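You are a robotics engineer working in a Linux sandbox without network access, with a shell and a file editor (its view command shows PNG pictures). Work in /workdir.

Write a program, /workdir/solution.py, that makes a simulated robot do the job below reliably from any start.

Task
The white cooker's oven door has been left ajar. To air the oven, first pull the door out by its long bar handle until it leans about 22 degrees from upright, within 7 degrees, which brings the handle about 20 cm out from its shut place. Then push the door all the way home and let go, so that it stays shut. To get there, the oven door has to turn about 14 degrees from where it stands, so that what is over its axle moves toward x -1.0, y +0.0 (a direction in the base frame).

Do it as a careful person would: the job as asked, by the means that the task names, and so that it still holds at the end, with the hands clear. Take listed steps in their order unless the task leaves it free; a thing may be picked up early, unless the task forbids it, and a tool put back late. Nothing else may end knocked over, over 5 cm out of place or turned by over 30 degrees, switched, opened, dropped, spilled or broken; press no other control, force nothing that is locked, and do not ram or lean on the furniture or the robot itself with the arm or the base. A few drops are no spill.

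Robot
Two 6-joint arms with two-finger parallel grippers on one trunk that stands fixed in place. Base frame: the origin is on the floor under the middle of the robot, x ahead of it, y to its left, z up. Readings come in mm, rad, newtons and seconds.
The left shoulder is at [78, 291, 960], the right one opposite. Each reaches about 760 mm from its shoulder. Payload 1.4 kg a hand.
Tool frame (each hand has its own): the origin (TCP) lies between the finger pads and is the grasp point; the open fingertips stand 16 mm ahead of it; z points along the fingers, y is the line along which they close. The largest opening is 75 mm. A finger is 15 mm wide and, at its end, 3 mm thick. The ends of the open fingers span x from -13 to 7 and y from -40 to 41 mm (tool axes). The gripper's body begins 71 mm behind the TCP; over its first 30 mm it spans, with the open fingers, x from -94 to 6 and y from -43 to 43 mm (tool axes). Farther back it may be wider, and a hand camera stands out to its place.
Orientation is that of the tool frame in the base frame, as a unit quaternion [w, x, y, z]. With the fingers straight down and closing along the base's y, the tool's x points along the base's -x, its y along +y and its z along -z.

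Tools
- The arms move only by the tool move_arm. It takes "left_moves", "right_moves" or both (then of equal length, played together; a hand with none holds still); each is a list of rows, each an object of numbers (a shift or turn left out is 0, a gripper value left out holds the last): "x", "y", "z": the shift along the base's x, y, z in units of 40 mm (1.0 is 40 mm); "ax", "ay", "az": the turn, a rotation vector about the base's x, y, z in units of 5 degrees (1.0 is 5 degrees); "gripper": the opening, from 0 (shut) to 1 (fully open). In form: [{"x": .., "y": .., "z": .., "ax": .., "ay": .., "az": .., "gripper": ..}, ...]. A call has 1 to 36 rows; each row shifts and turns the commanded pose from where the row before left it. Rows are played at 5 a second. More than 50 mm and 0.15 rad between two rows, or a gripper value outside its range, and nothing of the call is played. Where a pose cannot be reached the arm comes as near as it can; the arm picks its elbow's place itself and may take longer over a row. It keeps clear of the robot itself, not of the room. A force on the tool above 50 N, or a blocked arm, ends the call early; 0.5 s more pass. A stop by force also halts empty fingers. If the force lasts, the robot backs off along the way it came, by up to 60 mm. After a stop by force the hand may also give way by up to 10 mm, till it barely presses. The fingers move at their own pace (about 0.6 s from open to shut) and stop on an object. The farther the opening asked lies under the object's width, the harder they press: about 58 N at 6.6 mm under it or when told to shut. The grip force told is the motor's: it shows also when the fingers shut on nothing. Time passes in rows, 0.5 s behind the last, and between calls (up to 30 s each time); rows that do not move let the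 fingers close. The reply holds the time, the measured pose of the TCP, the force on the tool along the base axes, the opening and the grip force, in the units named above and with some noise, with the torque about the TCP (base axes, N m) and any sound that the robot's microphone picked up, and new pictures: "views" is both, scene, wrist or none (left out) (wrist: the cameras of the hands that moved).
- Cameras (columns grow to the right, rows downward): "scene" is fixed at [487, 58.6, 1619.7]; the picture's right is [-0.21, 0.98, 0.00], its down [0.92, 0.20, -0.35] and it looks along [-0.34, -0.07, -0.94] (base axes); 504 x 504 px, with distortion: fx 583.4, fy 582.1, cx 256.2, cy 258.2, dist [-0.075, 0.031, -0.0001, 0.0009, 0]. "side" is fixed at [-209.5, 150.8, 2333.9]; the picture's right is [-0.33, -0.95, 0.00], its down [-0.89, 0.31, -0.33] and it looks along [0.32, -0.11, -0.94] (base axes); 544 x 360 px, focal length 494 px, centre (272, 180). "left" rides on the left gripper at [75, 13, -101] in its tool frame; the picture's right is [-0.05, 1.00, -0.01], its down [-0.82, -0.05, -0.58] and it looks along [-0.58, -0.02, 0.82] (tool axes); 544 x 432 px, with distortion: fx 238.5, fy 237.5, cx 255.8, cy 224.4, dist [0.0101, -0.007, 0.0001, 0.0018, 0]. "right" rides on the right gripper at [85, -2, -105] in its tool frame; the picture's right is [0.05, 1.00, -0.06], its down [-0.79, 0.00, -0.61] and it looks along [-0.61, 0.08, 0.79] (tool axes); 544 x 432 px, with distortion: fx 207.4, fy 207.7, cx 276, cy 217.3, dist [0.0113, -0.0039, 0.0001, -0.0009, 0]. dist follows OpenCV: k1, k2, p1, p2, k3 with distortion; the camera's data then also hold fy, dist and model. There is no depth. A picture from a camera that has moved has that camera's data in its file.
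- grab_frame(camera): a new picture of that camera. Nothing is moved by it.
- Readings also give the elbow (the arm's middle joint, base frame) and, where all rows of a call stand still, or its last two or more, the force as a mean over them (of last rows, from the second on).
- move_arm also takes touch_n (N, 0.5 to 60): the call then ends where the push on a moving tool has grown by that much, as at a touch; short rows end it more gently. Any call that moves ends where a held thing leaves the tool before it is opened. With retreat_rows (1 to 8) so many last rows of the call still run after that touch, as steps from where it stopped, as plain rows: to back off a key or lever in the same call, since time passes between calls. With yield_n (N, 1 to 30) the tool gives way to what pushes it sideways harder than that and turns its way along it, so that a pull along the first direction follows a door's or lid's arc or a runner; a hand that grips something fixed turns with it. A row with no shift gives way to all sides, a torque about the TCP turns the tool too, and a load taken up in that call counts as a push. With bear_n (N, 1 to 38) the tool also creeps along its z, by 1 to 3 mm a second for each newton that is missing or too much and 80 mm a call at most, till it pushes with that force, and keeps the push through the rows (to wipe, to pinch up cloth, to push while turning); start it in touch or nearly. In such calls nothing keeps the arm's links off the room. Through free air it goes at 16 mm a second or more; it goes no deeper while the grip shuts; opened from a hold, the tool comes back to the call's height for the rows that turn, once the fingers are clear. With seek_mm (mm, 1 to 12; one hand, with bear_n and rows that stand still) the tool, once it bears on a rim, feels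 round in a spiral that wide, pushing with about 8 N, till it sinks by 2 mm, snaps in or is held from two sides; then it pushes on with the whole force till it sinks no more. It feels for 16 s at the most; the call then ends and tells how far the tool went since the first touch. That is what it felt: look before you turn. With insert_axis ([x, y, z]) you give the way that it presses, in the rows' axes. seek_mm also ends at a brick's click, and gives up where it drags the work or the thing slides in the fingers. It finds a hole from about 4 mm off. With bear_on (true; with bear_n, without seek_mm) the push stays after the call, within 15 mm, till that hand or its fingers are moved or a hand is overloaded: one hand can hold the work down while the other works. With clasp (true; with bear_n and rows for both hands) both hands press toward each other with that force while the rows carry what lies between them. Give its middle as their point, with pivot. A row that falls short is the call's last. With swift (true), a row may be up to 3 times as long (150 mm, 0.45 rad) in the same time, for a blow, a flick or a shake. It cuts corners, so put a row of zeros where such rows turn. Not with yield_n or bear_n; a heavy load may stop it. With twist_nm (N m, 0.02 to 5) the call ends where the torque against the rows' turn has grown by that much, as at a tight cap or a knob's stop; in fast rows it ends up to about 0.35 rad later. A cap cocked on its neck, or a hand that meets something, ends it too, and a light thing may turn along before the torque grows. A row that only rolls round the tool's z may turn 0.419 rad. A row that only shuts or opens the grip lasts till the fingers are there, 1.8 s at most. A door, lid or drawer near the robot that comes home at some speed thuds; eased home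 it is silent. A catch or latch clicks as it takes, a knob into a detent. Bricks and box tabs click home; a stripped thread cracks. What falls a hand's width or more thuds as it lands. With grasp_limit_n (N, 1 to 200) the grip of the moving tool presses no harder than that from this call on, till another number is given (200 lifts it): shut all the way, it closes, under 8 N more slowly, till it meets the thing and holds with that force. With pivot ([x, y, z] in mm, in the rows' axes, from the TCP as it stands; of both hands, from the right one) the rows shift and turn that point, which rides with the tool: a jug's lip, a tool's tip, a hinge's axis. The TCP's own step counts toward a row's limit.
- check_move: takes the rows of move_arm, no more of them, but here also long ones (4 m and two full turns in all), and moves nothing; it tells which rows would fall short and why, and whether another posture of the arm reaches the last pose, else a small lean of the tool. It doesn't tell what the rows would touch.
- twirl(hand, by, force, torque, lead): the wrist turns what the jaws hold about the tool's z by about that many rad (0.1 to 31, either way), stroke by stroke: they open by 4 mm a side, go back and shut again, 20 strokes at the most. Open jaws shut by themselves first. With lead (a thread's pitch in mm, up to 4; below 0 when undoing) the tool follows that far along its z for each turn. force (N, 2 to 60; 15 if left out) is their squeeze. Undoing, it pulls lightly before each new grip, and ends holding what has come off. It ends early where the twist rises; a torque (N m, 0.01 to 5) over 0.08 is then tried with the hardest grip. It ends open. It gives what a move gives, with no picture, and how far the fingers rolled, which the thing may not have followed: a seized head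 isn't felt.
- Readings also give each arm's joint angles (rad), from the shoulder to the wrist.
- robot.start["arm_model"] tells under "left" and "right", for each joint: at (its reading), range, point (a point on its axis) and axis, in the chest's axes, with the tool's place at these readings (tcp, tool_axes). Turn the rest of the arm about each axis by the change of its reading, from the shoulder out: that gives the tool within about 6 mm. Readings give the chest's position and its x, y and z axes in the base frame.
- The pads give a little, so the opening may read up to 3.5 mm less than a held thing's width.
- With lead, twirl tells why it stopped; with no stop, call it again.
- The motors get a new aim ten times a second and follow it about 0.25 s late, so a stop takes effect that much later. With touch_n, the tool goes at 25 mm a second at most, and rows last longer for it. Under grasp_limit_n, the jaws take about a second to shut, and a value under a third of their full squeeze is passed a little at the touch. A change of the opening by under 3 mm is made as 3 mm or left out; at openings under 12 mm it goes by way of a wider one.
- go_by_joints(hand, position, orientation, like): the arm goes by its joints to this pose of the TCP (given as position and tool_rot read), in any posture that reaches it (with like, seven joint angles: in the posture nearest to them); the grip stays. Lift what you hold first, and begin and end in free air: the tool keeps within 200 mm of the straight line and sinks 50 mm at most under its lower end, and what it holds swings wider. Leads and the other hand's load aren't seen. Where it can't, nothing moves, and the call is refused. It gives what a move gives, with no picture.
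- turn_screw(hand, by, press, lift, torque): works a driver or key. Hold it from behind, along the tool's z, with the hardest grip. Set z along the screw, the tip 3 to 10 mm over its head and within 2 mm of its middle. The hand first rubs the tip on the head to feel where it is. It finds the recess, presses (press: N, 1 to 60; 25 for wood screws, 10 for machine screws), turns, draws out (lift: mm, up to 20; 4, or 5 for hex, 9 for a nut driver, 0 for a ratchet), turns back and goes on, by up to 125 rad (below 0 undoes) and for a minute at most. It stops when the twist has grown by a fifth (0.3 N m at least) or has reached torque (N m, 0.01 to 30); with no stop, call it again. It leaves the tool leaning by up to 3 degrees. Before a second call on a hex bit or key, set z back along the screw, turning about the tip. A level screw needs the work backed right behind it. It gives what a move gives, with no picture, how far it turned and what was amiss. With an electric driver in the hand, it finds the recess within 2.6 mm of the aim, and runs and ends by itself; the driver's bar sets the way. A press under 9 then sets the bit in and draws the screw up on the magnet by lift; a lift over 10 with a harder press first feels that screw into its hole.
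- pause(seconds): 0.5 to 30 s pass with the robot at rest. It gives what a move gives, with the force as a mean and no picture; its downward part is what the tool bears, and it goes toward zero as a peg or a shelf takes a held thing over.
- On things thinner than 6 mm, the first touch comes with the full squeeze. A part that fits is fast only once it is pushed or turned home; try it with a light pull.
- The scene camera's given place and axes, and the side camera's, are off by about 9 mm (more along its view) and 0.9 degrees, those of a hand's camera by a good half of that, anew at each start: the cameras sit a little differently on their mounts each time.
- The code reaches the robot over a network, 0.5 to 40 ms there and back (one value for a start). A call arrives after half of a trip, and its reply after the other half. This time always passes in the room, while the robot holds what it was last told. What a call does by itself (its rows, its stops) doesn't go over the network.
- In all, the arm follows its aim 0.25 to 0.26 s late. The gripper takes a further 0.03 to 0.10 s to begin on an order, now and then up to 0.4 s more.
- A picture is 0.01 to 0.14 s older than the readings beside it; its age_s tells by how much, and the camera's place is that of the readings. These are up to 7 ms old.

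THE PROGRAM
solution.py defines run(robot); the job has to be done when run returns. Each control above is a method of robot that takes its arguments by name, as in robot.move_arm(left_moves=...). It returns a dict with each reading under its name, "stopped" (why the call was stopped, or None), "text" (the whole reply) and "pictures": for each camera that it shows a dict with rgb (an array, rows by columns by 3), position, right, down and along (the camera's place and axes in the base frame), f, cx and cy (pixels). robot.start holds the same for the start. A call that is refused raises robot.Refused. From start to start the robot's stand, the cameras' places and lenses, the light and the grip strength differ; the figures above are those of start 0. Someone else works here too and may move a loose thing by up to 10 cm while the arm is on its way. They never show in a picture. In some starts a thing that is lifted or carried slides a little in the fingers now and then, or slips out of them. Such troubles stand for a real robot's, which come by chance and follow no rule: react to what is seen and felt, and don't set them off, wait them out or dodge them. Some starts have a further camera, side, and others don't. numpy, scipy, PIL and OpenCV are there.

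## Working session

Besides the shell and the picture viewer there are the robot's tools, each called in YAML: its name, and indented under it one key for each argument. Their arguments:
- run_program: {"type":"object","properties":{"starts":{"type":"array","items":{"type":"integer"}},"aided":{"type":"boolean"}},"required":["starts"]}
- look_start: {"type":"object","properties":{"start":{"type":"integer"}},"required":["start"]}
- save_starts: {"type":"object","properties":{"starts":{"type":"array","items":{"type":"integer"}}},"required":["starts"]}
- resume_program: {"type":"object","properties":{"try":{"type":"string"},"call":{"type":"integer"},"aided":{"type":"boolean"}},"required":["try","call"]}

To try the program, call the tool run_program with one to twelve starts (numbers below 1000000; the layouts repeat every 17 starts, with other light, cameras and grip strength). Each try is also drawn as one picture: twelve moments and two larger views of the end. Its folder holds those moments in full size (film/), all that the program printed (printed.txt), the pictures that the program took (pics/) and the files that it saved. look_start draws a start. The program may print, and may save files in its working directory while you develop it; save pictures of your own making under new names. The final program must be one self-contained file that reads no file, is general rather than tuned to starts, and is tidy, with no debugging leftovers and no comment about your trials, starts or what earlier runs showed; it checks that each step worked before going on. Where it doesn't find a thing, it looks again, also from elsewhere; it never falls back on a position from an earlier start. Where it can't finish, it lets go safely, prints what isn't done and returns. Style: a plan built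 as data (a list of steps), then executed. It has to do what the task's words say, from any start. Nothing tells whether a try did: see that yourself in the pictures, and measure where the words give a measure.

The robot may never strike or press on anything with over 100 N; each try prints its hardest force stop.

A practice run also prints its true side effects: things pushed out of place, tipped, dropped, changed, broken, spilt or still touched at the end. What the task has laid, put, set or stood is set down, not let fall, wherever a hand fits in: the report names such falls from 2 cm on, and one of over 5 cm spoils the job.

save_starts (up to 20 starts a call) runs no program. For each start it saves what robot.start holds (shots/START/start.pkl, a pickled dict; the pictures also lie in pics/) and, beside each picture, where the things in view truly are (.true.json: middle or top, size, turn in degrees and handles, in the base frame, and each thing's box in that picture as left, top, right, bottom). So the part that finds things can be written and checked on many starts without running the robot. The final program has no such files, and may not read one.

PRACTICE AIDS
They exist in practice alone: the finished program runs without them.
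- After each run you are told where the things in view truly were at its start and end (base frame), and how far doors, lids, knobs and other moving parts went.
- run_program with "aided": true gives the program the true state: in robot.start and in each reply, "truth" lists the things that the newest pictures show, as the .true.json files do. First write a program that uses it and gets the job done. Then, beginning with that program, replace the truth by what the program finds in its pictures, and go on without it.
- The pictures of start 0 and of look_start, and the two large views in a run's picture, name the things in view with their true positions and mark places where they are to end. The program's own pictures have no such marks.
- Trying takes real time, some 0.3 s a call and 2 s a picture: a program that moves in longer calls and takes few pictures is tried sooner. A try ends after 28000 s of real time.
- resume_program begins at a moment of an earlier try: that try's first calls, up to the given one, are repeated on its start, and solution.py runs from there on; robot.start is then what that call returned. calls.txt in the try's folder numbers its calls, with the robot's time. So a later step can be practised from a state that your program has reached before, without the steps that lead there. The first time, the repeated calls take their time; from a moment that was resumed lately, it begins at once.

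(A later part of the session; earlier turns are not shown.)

View /workdir/dev/sheet_scene.png

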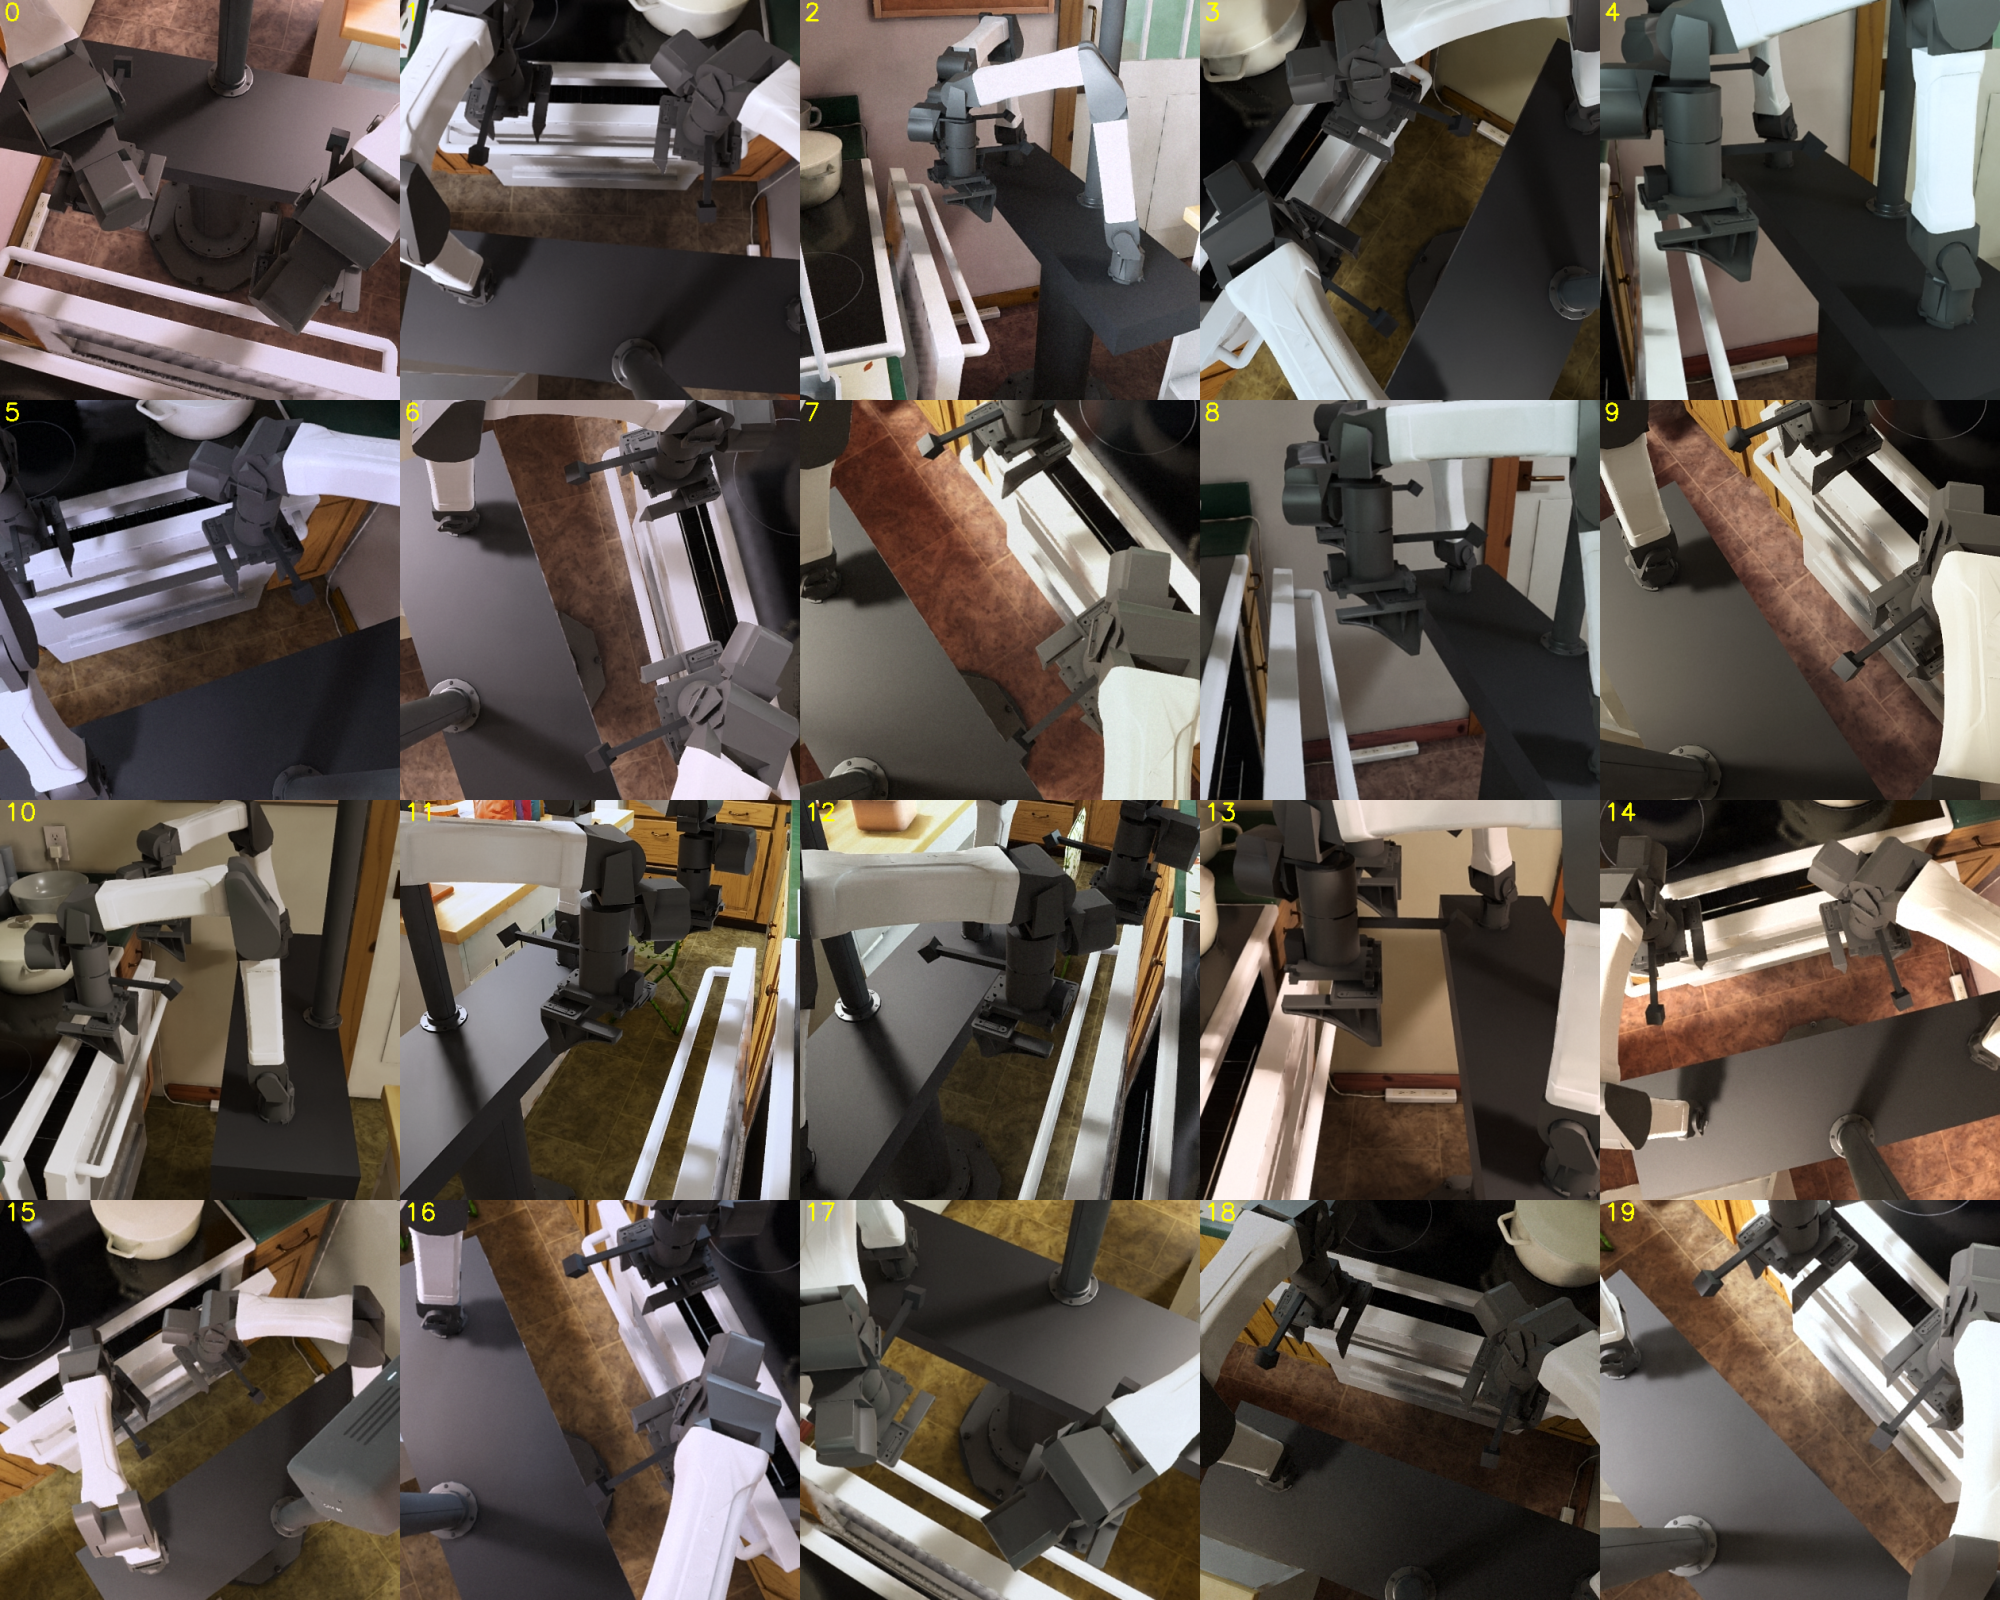

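View /workdir/dev/sheet_left.png

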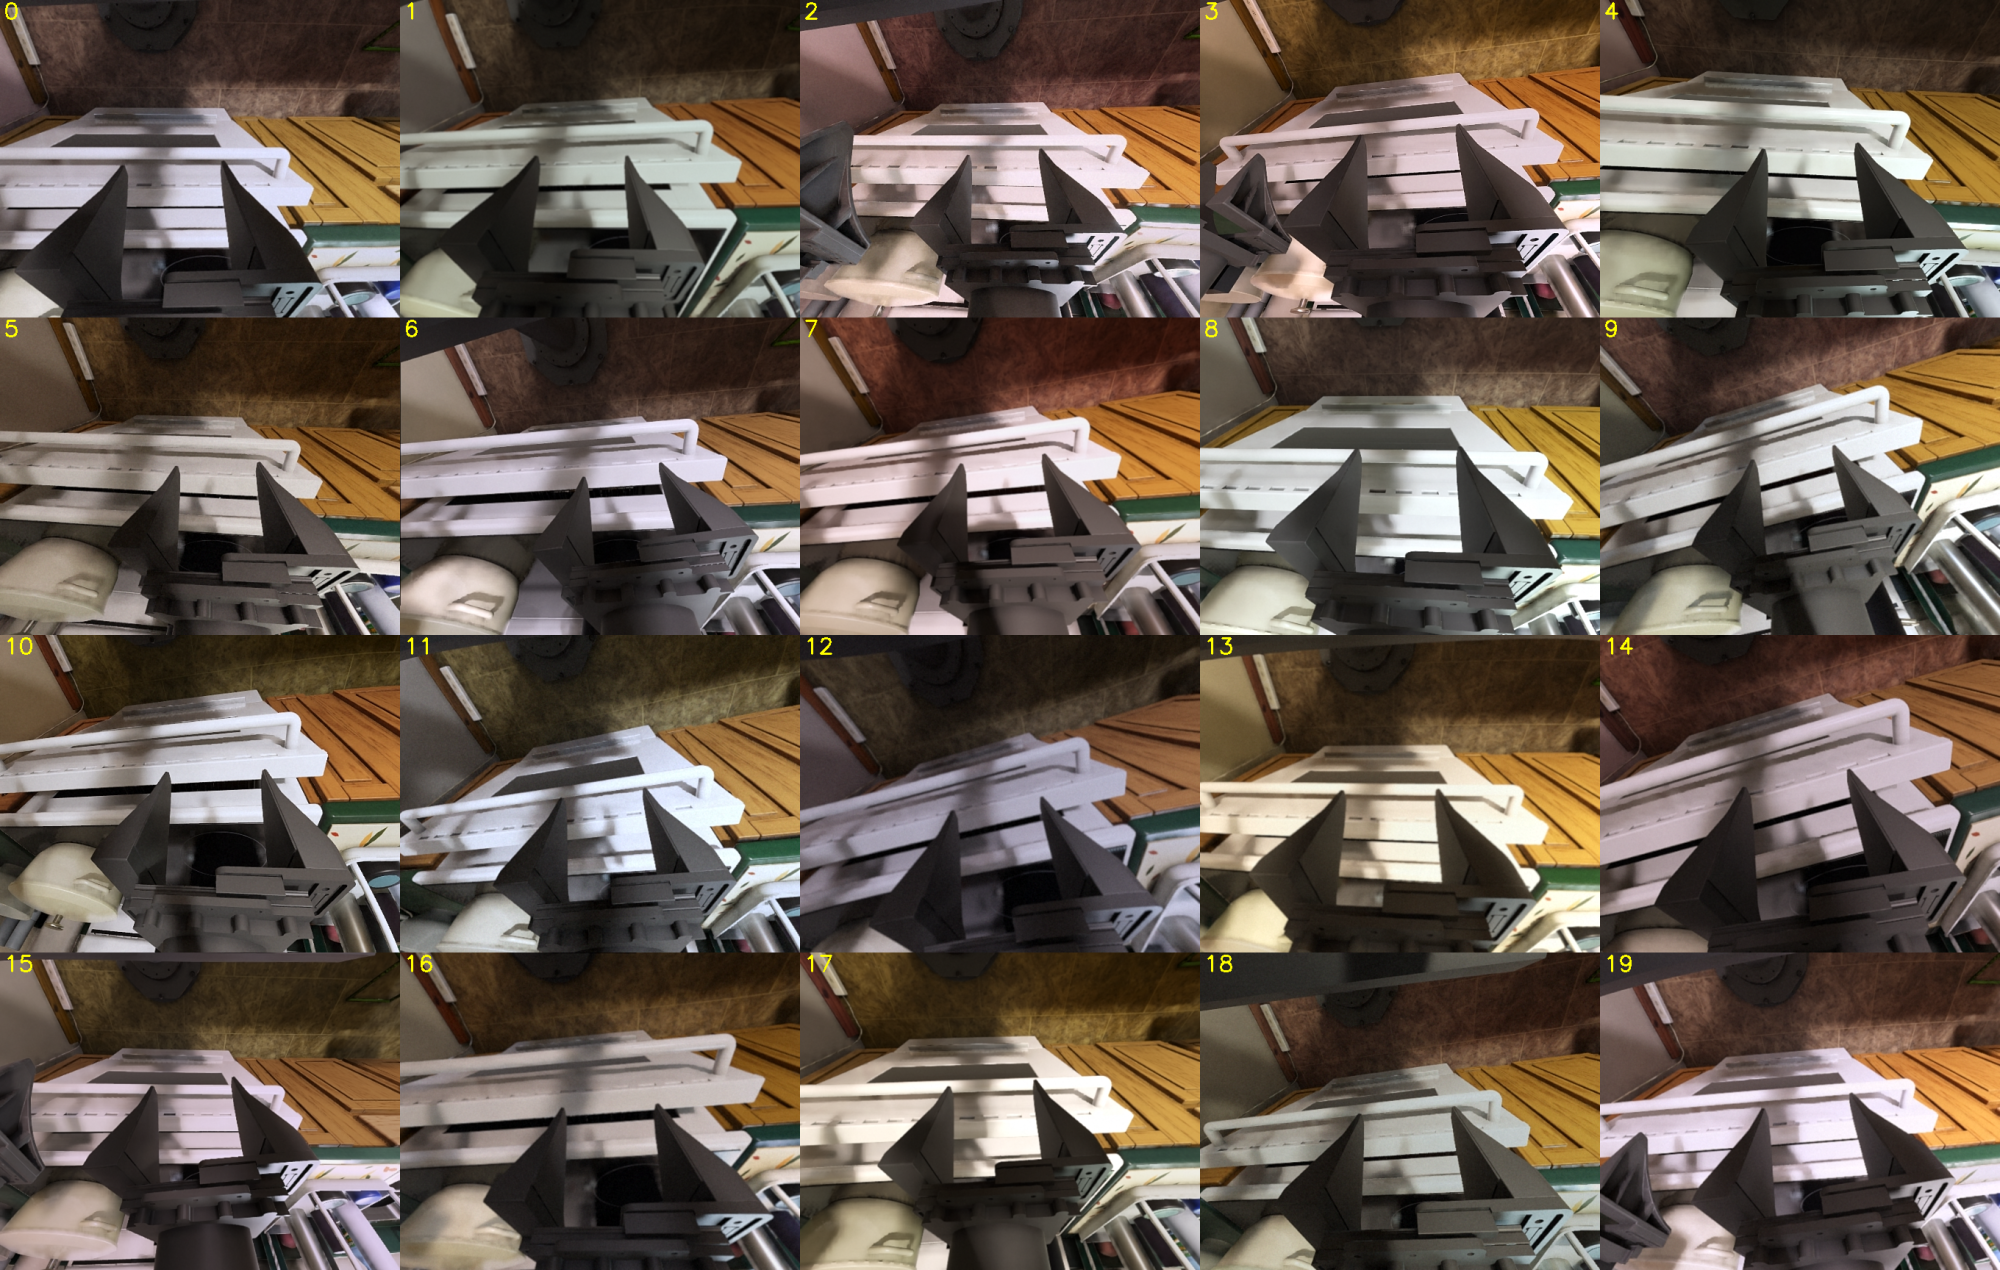

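View /workdir/dev/sheet_right.png

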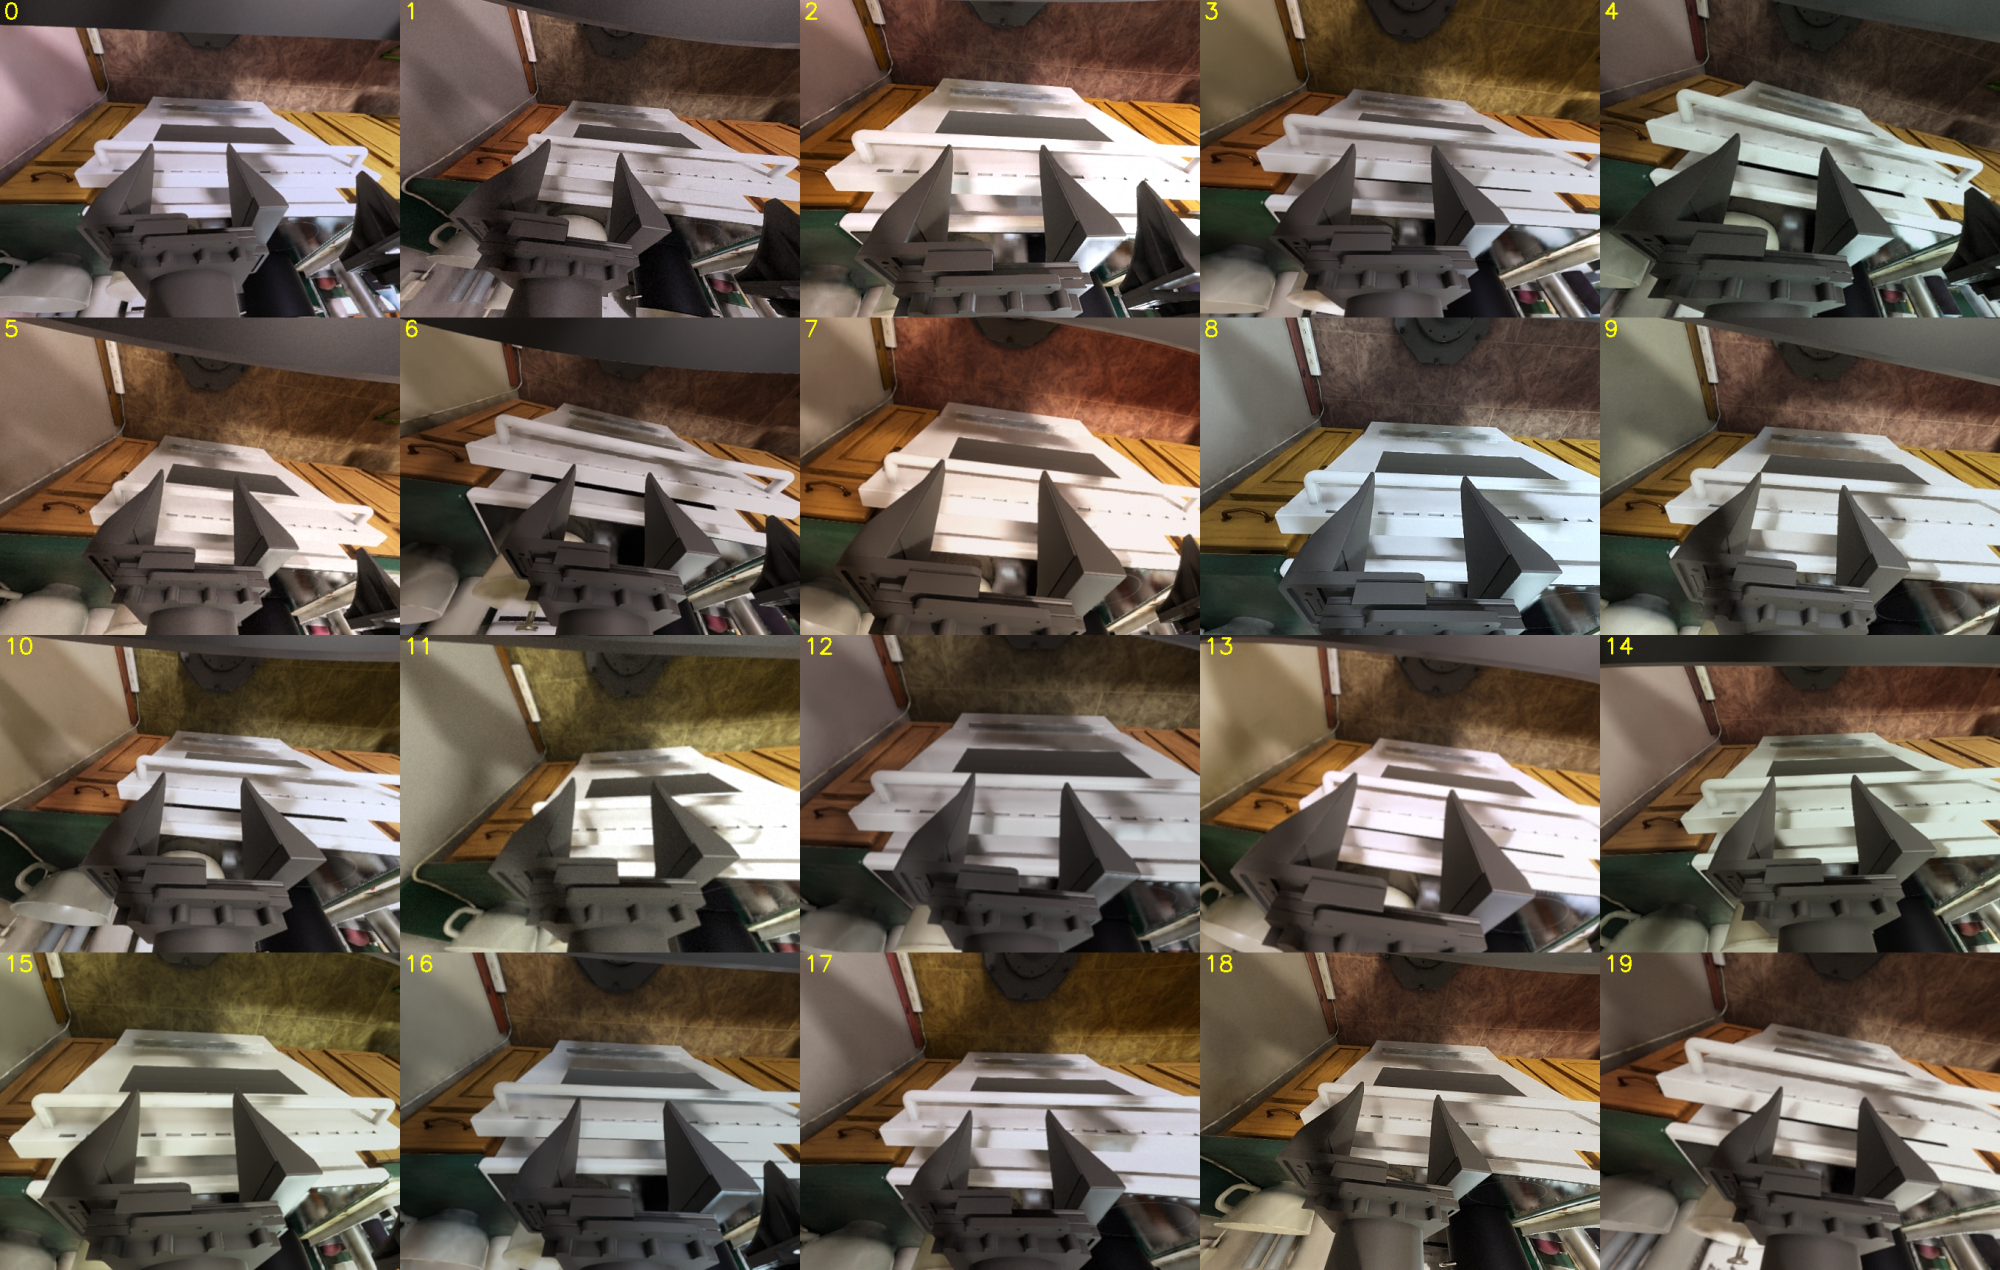

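```bash
cd /workdir; cat > dev/geo.py <<'E'
import json,numpy as np
for s in range(17):
    t=json.load(open(f'shots/{s}/pics/000_left.true.json'))['things'][0]
    h=np.array(t['handles'][0]);p=np.array(t['pivot']);c=np.array(t['centre'])
    d=h-p;R=np.linalg.norm(d);a=np.degrees(np.arctan2(np.hypot(d[0],d[1]),d[2]))
    print(s,h,p,'R %.0f ang %.2f R/hz %.3f'%(R,a,R/h[2]),'open x %.0f z %.0f'%(p[0]-R*np.sin(np.radians(a+14)),p[2]+R*np.cos(np.radians(a+14))),'shut x %.0f'%(p[0]-R*np.sin(np.radians(a-8))))
E
python3 dev/geo.py
python3 - <<'E'
import cv2,numpy as np
ims=[cv2.resize(cv2.imread(f'/workdir/shots/{s}/pics/000_{c}.png'),None,fx=1.8,fy=1.8,interpolation=cv2.INTER_CUBIC) for s,c in [(2,'scene'),(8,'scene')]]
cv2.imwrite('/workdir/dev/tmp.png',np.hstack(ims))
E
```

```text
0 [380.  18. 837.] [513.  13. 294.] R 559 ang 13.77 R/hz 0.668 open x 252 z 789 shut x 457
1 [363. 115. 817.] [489. 123. 299.] R 533 ang 13.70 R/hz 0.653 open x 241 z 771 shut x 436
2 [357.  29. 821.] [487.  20. 288.] R 549 ang 13.74 R/hz 0.668 open x 232 z 774 shut x 432
3 [382.  53. 792.] [510.  42. 270.] R 538 ang 13.83 R/hz 0.679 open x 259 z 745 shut x 455
4 [328.  56. 817.] [455.  44. 297.] R 535 ang 13.78 R/hz 0.655 open x 205 z 771 shut x 401
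5 [410. 103. 795.] [537.  99. 275.] R 535 ang 13.73 R/hz 0.673 open x 288 z 749 shut x 484
6 [309.  16. 817.] [435.   3. 298.] R 534 ang 13.72 R/hz 0.654 open x 187 z 771 shut x 382
7 [389.  84. 777.] [515.  84. 263.] R 529 ang 13.77 R/hz 0.681 open x 268 z 731 shut x 462
8 [399.  17. 863.] [535.  14. 309.] R 570 ang 13.80 R/hz 0.661 open x 269 z 814 shut x 477
9 [349. 113. 802.] [476. 125. 280.] R 537 ang 13.73 R/hz 0.670 open x 226 z 756 shut x 422
10 [352. 108. 796.] [477. 107. 284.] R 527 ang 13.72 R/hz 0.662 open x 232 z 751 shut x 424
11 [392.  96. 842.] [524. 111. 298.] R 560 ang 13.72 R/hz 0.665 open x 263 z 794 shut x 468
12 [357.  49. 842.] [489.  62. 301.] R 557 ang 13.78 R/hz 0.662 open x 229 z 794 shut x 433
13 [376.  71. 809.] [503.  71. 288.] R 536 ang 13.70 R/hz 0.663 open x 254 z 763 shut x 450
14 [345.  45. 838.] [477.  47. 295.] R 559 ang 13.66 R/hz 0.667 open x 218 z 790 shut x 422
15 [383.  60. 836.] [516.  57. 293.] R 559 ang 13.77 R/hz 0.669 open x 256 z 788 shut x 460
16 [353.  53. 787.] [480.  54. 269.] R 533 ang 13.78 R/hz 0.678 open x 231 z 741 shut x 426
```

View /workdir/dev/tmp.png

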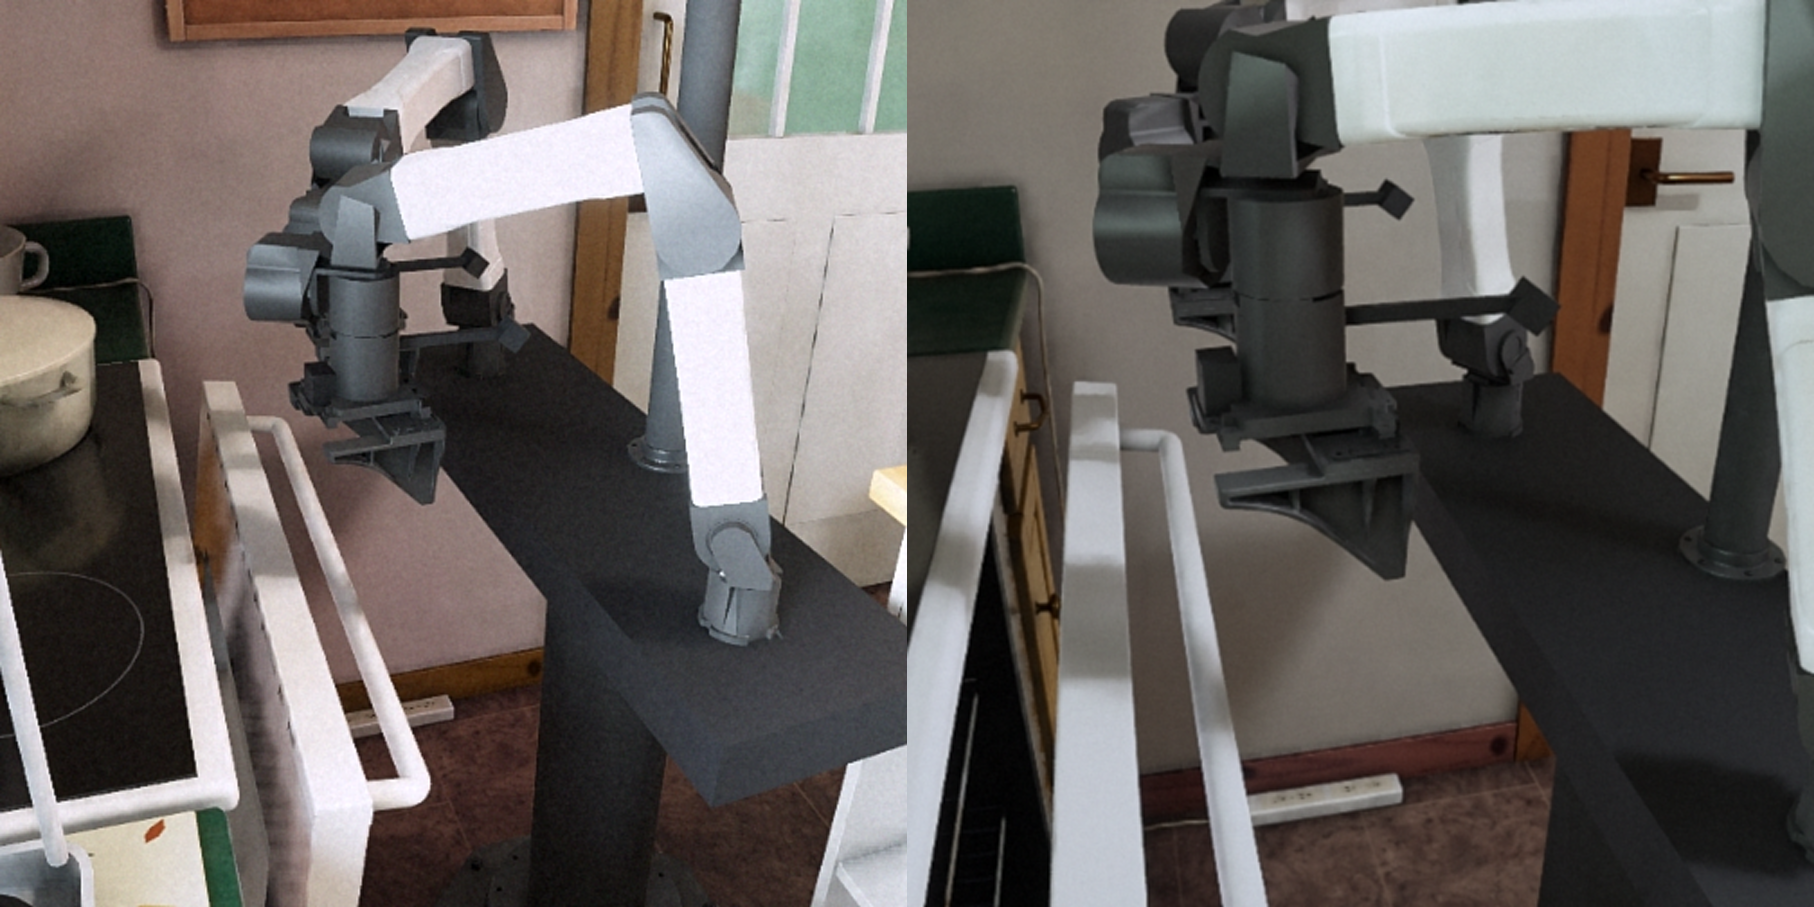

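```bash
cd /workdir; cat > dev/lib.py <<'E'
import numpy as np, pickle
from scipy.spatial.transform import Rotation as Rot
LOG=[]
def rot_of(q): return Rot.from_quat([q[1],q[2],q[3],q[0]])
def tool_rot(yaw,lean):
    # tool x along +y, fingers down, lean>0: wrist toward robot
    base=Rot.from_matrix(np.array([[0,1,0],[1,0,0],[0,0,-1.]]).T)
    return Rot.from_euler('z',yaw)*Rot.from_euler('y',-lean)*base
class Arm:
    def __init__(s,robot,side):
        s.r=robot;s.side=side;s.last=robot.start
        s.p=s.pos();s.R=s.rot()
    def pos(s): return np.array(s.last[s.side+'_position'])
    def rot(s): return rot_of(s.last[s.side+'_tool_rot'])
    def rows(s,poses,grip=None,step=30,turn=0.12):
        rows=[];p,R=s.p,s.R
        for q,Q in poses:
            d=np.array(q)-p;w=(Q*R.inv()).as_rotvec()
            n=max(1,int(np.ceil(max(np.linalg.norm(d)/step,np.linalg.norm(w)/turn))))
            for i in range(n):
                r=dict(zip(('x','y','z','ax','ay','az'),map(float,list(d/n/40)+list(np.degrees(w)/n/5))))
                if grip is not None:r['gripper']=grip
                rows.append(r)
            p,R=np.array(q,float),Q
        return rows,p,R
    def go(s,tag,poses,grip=None,step=30,still=0,**kw):
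        rows,p,R=s.rows(poses,grip,step)
        rows+=[{'x':0.0}]*still
        s.last=s.r.move_arm(**{s.side+'_moves':rows},**kw)
        s.p,s.R=p,R
        s.note(tag)
        return s.last
    def note(s,tag):
        l=s.last
        print(tag,'t',l['time'],'cmd',s.p.round(1),'err',(s.pos()-s.p).round(1),'roterr',np.degrees((s.rot()*s.R.inv()).as_rotvec()).round(1),'F',l[s.side+'_ft_force'],'gap',l[s.side+'_finger_gap'],'stop',l['stopped'],'j',l[s.side+'_joint angles'])
        for t in l.get('truth',[]) or []:
            if t['name']=='oven door':print('    truth',t['handles'],t['now'])
        LOG.append((tag,s.p.copy(),s.R.as_matrix(),l))
def save():
    pickle.dump(LOG,open('log.pkl','wb'))
E
cat dev/lib.py > solution.py; cat >> solution.py <<'E'
def run(robot):
    print(robot.start.keys()); print(robot.start['truth'])
    tr=robot.start['truth']
    if isinstance(tr,dict): tr=tr['things']
    t=[t for t in tr if t['name']=='oven door'][0]
    h=np.array(t['handles'][0]);pv=np.array(t['pivot']);ax=np.array(t['axis']);ax/=np.linalg.norm(ax)
    yaw=np.arctan2(ax[0],-ax[1])
    L=Arm(robot,'left');Rr=Arm(robot,'right')
    LOG.append(('start',None,None,robot.start))
    try:
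        r=Rr.go('rpark',[([300,-270,Rr.p[2]],Rr.R)],views='wrist')
        print(r['text'])
        z=L.p[2]
        L.go('look0',[([290,80,z],tool_rot(0,0))],views='both')
        L.go('look1',[([350,80,z],tool_rot(0,0))],views='wrist')
        L.go('look2',[([410,80,z],tool_rot(0,0))],views='wrist')
        g=h+ax*((80-h[1])/ax[1])
        Q=tool_rot(yaw,np.radians(12));zz=Q.apply([0,0,1])
        L.go('pre1',[(g-zz*110,Q)],views='wrist',grip=0.7)
        L.go('pre2',[(g-zz*50,Q)],views='both')
        L.go('at',[(g,Q)],views='both',step=8)
        r=L.go('grip',[(g,Q)],views='both',grip=0,still=3)
        print(r['text'])
        def arc(a): return pv+Rot.from_rotvec(ax*np.radians(a)).apply(g-pv), tool_rot(yaw,np.radians(12+a*0.5))
        L.go('pull7',[arc(a) for a in range(1,8)],views='wrist',still=2)
        L.go('pull14',[arc(a) for a in range(8,15)],views='both',still=2)
        L.go('push0',[arc(a) for a in range(13,-1,-1)],views='wrist',still=2)
        L.go('push-6',[arc(a) for a in range(-1,-7,-1)],views='wrist',still=2)
        for a in (-7,-8,-9,-10):
            r=L.go('push%d'%a,[arc(a)],step=3,views='wrist',still=2)
            print(r['text'][-300:])
            if r['stopped']:break
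        L.go('relax',[arc(-8)],step=3,views='wrist',still=2)
        L.go('open',[(L.p,L.R)],grip=0.7,views='both',still=2)
        L.go('up',[(L.p-L.R.apply([0,0,130]),L.R)],views='both',step=15)
    finally: save()
E
```

```text
(no output)
```

run_program:
  starts: [2,6]
  aided: true

```text
start 2: the program ran to its end; ended at 36 s after 19 calls; force stops 0; side effects: none; picture: runs/002_start2/film.png
truly, at the start (base frame, mm): oven door middle [463.0, 22.0, 582.0], turned to 8.0 degrees (shut 0.0, open 88.0); dutch oven middle [675.0, -194.0, 966.0], turned -59.0 degrees; dutch oven lid middle [675.0, -194.0, 1045.0], turned -94.0 degrees
truly, at the end (base frame, mm): oven door middle [503.0, 19.0, 583.0], turned to 0.1 degrees (shut 0.0, open 88.0); dutch oven middle [675.0, -194.0, 966.0], turned -59.0 degrees; dutch oven lid middle [675.0, -194.0, 1045.0], turned -94.0 degrees
truly, parts that move: oven door turns from 0 (shut) to 88 (open) degrees: 8 at the start, 0.1 to 17.6 on the way, 0.1 at the end; upper oven rack slides from 0 (shut) to 280 (open) mm: 0 at the start, 0 to 0 on the way, 0 at the end
ruth [[363.0, 29.0, 822.0]] 7.3

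right_gripper_force: 0.1
right_joint angles: [0.113, 0.065, 0.0, 1.806, 1.286, 1.588, 0.113]
right_elbow: [96.9, -296.1, 1222.9]
left joints allow a turn about the tool's z of: [1.047, -3.142]
chest position: [-0.2, -0.0, 960.1]
chest axes: [[1.0, 0.0, 0.0002], [0.0, 1.0, 0.0], [-0.0002, 0.0, 1.0]]
push-8 t 26.6 cmd [435.8  74.7 833.9] err [-55.1   3.3  -6.1] roterr [ 1.2 12.1 -1. ] F [-13.6, 2.6, 1.4] gap 21.8 stop None j [0.682, 0.717, 0.0, 1.464, 1.023, 1.532, -0.977]
    truth [[370.0, 28.0, 824.0]] 6.5

right_gripper_force: 0.3
right_joint angles: [0.113, 0.065, 0.0, 1.806, 1.286, 1.588, 0.113]
right_elbow: [96.9, -296.1, 1222.9]
left joints allow a turn about the tool's z of: [1.047, -3.142]
chest position: [-0.2, -0.0, 960.1]
chest axes: [[1.0, 0.0, 0.0002], [0.0, 1.0, 0.0], [-0.0002, 0.0, 1.0]]
push-9 t 28.3 cmd [445.3  74.1 834.8] err [-54.6   3.   -4.9] roterr [ 1.3 12.7 -1.1] F [-12.0, 3.4, 1.3] gap 21.8 stop None j [0.665, 0.763, 0.0, 1.379, 1.08, 1.524, -0.995]
    truth [[381.0, 28.0, 826.0]] 5.4

right_gripper_force: 0.1
right_joint angles: [0.113, 0.065, 0.0, 1.806, 1.286, 1.588, 0.113]
right_elbow: [96.9, -296.1, 1222.9]
left joints allow a turn about the tool's z of: [1.047, -3.142]
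chest position: [-0.1, -0.0, 960.1]
chest axes: [[1.0, 0.0, 0.0001], [0.0, 1.0, 0.0], [-0.0001, 0.0, 1.0]]
push-10 t 30.1 cmd [454.9  73.4 835.5] err [-56.6   3.3  -4.1] roterr [ 1.2 13.  -1.1] F [-11.9, 2.5, 2.7] gap 21.8 stop None j [0.653, 0.798, 0.0, 1.312, 1.124, 1.517, -1.009]
    truth [[388.0, 27.0, 827.0]] 4.6

right_gripper_force: 0.1
right_joint angles: [0.113, 0.065, 0.0, 1.806, 1.286, 1.588, 0.113]
right_elbow: [96.9, -296.1, 1222.9]
left joints allow a turn about the tool's z of: [1.047, -3.142]
chest position: [-0.1, -0.0, 960.1]
chest axes: [[1.0, 0.0, 0.0002], [0.0, 1.0, 0.0], [-0.0002, 0.0, 1.0]]
relax t 32.4 cmd [435.8  74.7 833.9] err [-38.5   1.9  -2.9] roterr [-0.5 11.2 -1.1] F [2.2, -4.0, 5.4] gap 21.8 stop None j [0.656, 0.735, 0.0, 1.414, 1.025, 1.522, -1.002]
    truth [[388.0, 27.0, 827.0]] 4.6
open t 33.7 cmd [435.8  74.7 833.9] err [-2.9 -1.5 -0.1] roterr [ 0.1  1.4 -0.3] F [-0.6, -0.4, -0.3] gap 52.8 stop None j [0.654, 0.735, 0.0, 1.412, 0.897, 1.634, -0.993]
    truth [[431.0, 24.0, 833.0]] 0.1
up t 36.1 cmd [417.8  76.  962.7] err [ 1.7  0.4 -7.4] roterr [ 0.3  1.3 -0.2] F [2.2, -0.5, -1.8] gap 52.8 stop None j [0.67, 0.611, 0.0, 1.129, 1.307, 1.639, -0.979]
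    truth [[431.0, 24.0, 833.0]] 0.1

start 6: the program ran to its end; ended at 35 s after 19 calls; force stops 0; side effects: none; picture: runs/002_start6/film.png
truly, at the start (base frame, mm): oven door middle [412.0, 5.0, 585.0], turned to 8.0 degrees (shut 0.0, open 88.0); dutch oven lid middle [611.0, -213.0, 1038.0], turned -96.0 degrees; dutch oven middle [611.0, -213.0, 960.0], turned -61.0 degrees; flask lid middle [644.0, 484.0, 937.0], turned -96.0 degrees
truly, at the end (base frame, mm): oven door middle [452.0, 1.0, 585.0], turned to -0.0 degrees (shut 0.0, open 88.0); dutch oven lid middle [611.0, -213.0, 1038.0], turned -96.0 degrees; dutch oven middle [611.0, -213.0, 960.0], turned -61.0 degrees; black pasta pot middle [834.0, 141.0, 992.0], turned -96.0 degrees; steamer inset middle [831.0, 132.0, 1061.0], turned -106.0 degrees; batter bowl middle [630.0, -553.0, 967.0], turned -156.0 degrees
truly, parts that move: oven door turns from 0 (shut) to 88 (open) degrees: 8 at the start, -0 to 12.5 on the way, -0 at the end; upper oven rack slides from 0 (shut) to 273 (open) mm: 0 at the start, 0 to 0 on the way, 0 at the end
.995]
    truth [[372.0, 9.0, 829.0]] 1.0
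.0
right_gripper_force: 0.0
right_joint angles: [0.105, 0.052, 0.0, 1.686, 1.408, 1.571, 0.103]
right_elbow: [93.0, -296.1, 1224.2]
left joints allow a turn about the tool's z of: [1.047, -3.142]
chest position: [0.0, 0.2, 959.9]
chest axes: [[1.0, 0.0, -0.0001], [0.0, 1.0, 0.0], [0.0001, 0.0, 1.0]]
push-8 t 25.9 cmd [388.6  72.6 829.6] err [ 1.4  0.5 -2.1] roterr [ 1.  12.4 -0.5] F [-10.1, 4.0, -6.4] gap 20.6 stop None j [0.677, 0.752, 0.0, 1.405, 1.045, 1.525, -1.007]
    truth [[380.0, 8.0, 829.0]] 0.3
ht_gripper_force: 0.1
right_joint angles: [0.105, 0.052, 0.0, 1.686, 1.408, 1.571, 0.103]
right_elbow: [93.0, -296.1, 1224.2]
left joints allow a turn about the tool's z of: [1.047, -3.142]
chest position: [0.0, 0.2, 959.9]
chest axes: [[1.0, 0.0, 0.0], [0.0, 1.0, 0.0], [0.0, 0.0, 1.0]]
heard: click
push-9 t 27.6 cmd [397.8  71.7 830.4] err [-5.1  1.3 -2.9] roterr [ 2.  13.5 -0.5] F [-15.3, 5.9, -6.5] gap 20.6 stop None j [0.672, 0.794, 0.0, 1.337, 1.107, 1.524, -1.012]
    truth [[382.0, 8.0, 830.0]] -0.0
0
right_gripper_force: 0.1
right_joint angles: [0.105, 0.052, 0.0, 1.686, 1.408, 1.571, 0.103]
right_elbow: [93.0, -296.1, 1224.2]
left joints allow a turn about the tool's z of: [0.873, -3.142]
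chest position: [-0.2, 0.2, 959.9]
chest axes: [[1.0, 0.0, 0.0002], [0.0, 1.0, 0.0], [-0.0002, 0.0, 1.0]]
push-10 t 29.4 cmd [407.   70.7 831.1] err [-14.    2.7  -3.7] roterr [ 3.4 14.8 -0.6] F [-17.6, 5.3, -6.4] gap 20.6 stop None j [0.67, 0.836, 0.0, 1.271, 1.173, 1.524, -1.016]
    truth [[382.0, 8.0, 830.0]] -0.0
0
right_gripper_force: 0.1
right_joint angles: [0.105, 0.052, 0.0, 1.686, 1.408, 1.571, 0.103]
right_elbow: [93.0, -296.1, 1224.2]
left joints allow a turn about the tool's z of: [0.873, -3.142]
chest position: [-0.2, 0.2, 959.9]
chest axes: [[1.0, 0.0, 0.0002], [0.0, 1.0, 0.0], [-0.0002, 0.0, 1.0]]
relax t 31.7 cmd [388.6  72.6 829.6] err [ 3.7  0.1 -2.1] roterr [ 1.6 13.3 -0.6] F [2.5, -6.1, -3.5] gap 20.6 stop None j [0.674, 0.778, 0.0, 1.361, 1.084, 1.524, -1.011]
    truth [[382.0, 8.0, 830.0]] -0.0
open t 33.0 cmd [388.6  72.6 829.6] err [3.8 2.4 5. ] roterr [ 2.8 11.8 -1. ] F [-2.4, -3.4, -0.5] gap 52.1 stop None j [0.681, 0.759, 0.0, 1.37, 1.089, 1.555, -1.011]
    truth [[382.0, 8.0, 830.0]] -0.0
up t 35.3 cmd [370.6  74.4 958.3] err [43.  -4.2 13. ] roterr [ 0.4  3.4 -0.5] F [0.0, 0.1, -2.4] gap 52.5 stop None j [0.682, 0.642, 0.0, 1.012, 1.421, 1.616, -0.998]
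    truth [[382.0, 8.0, 830.0]] -0.0
```

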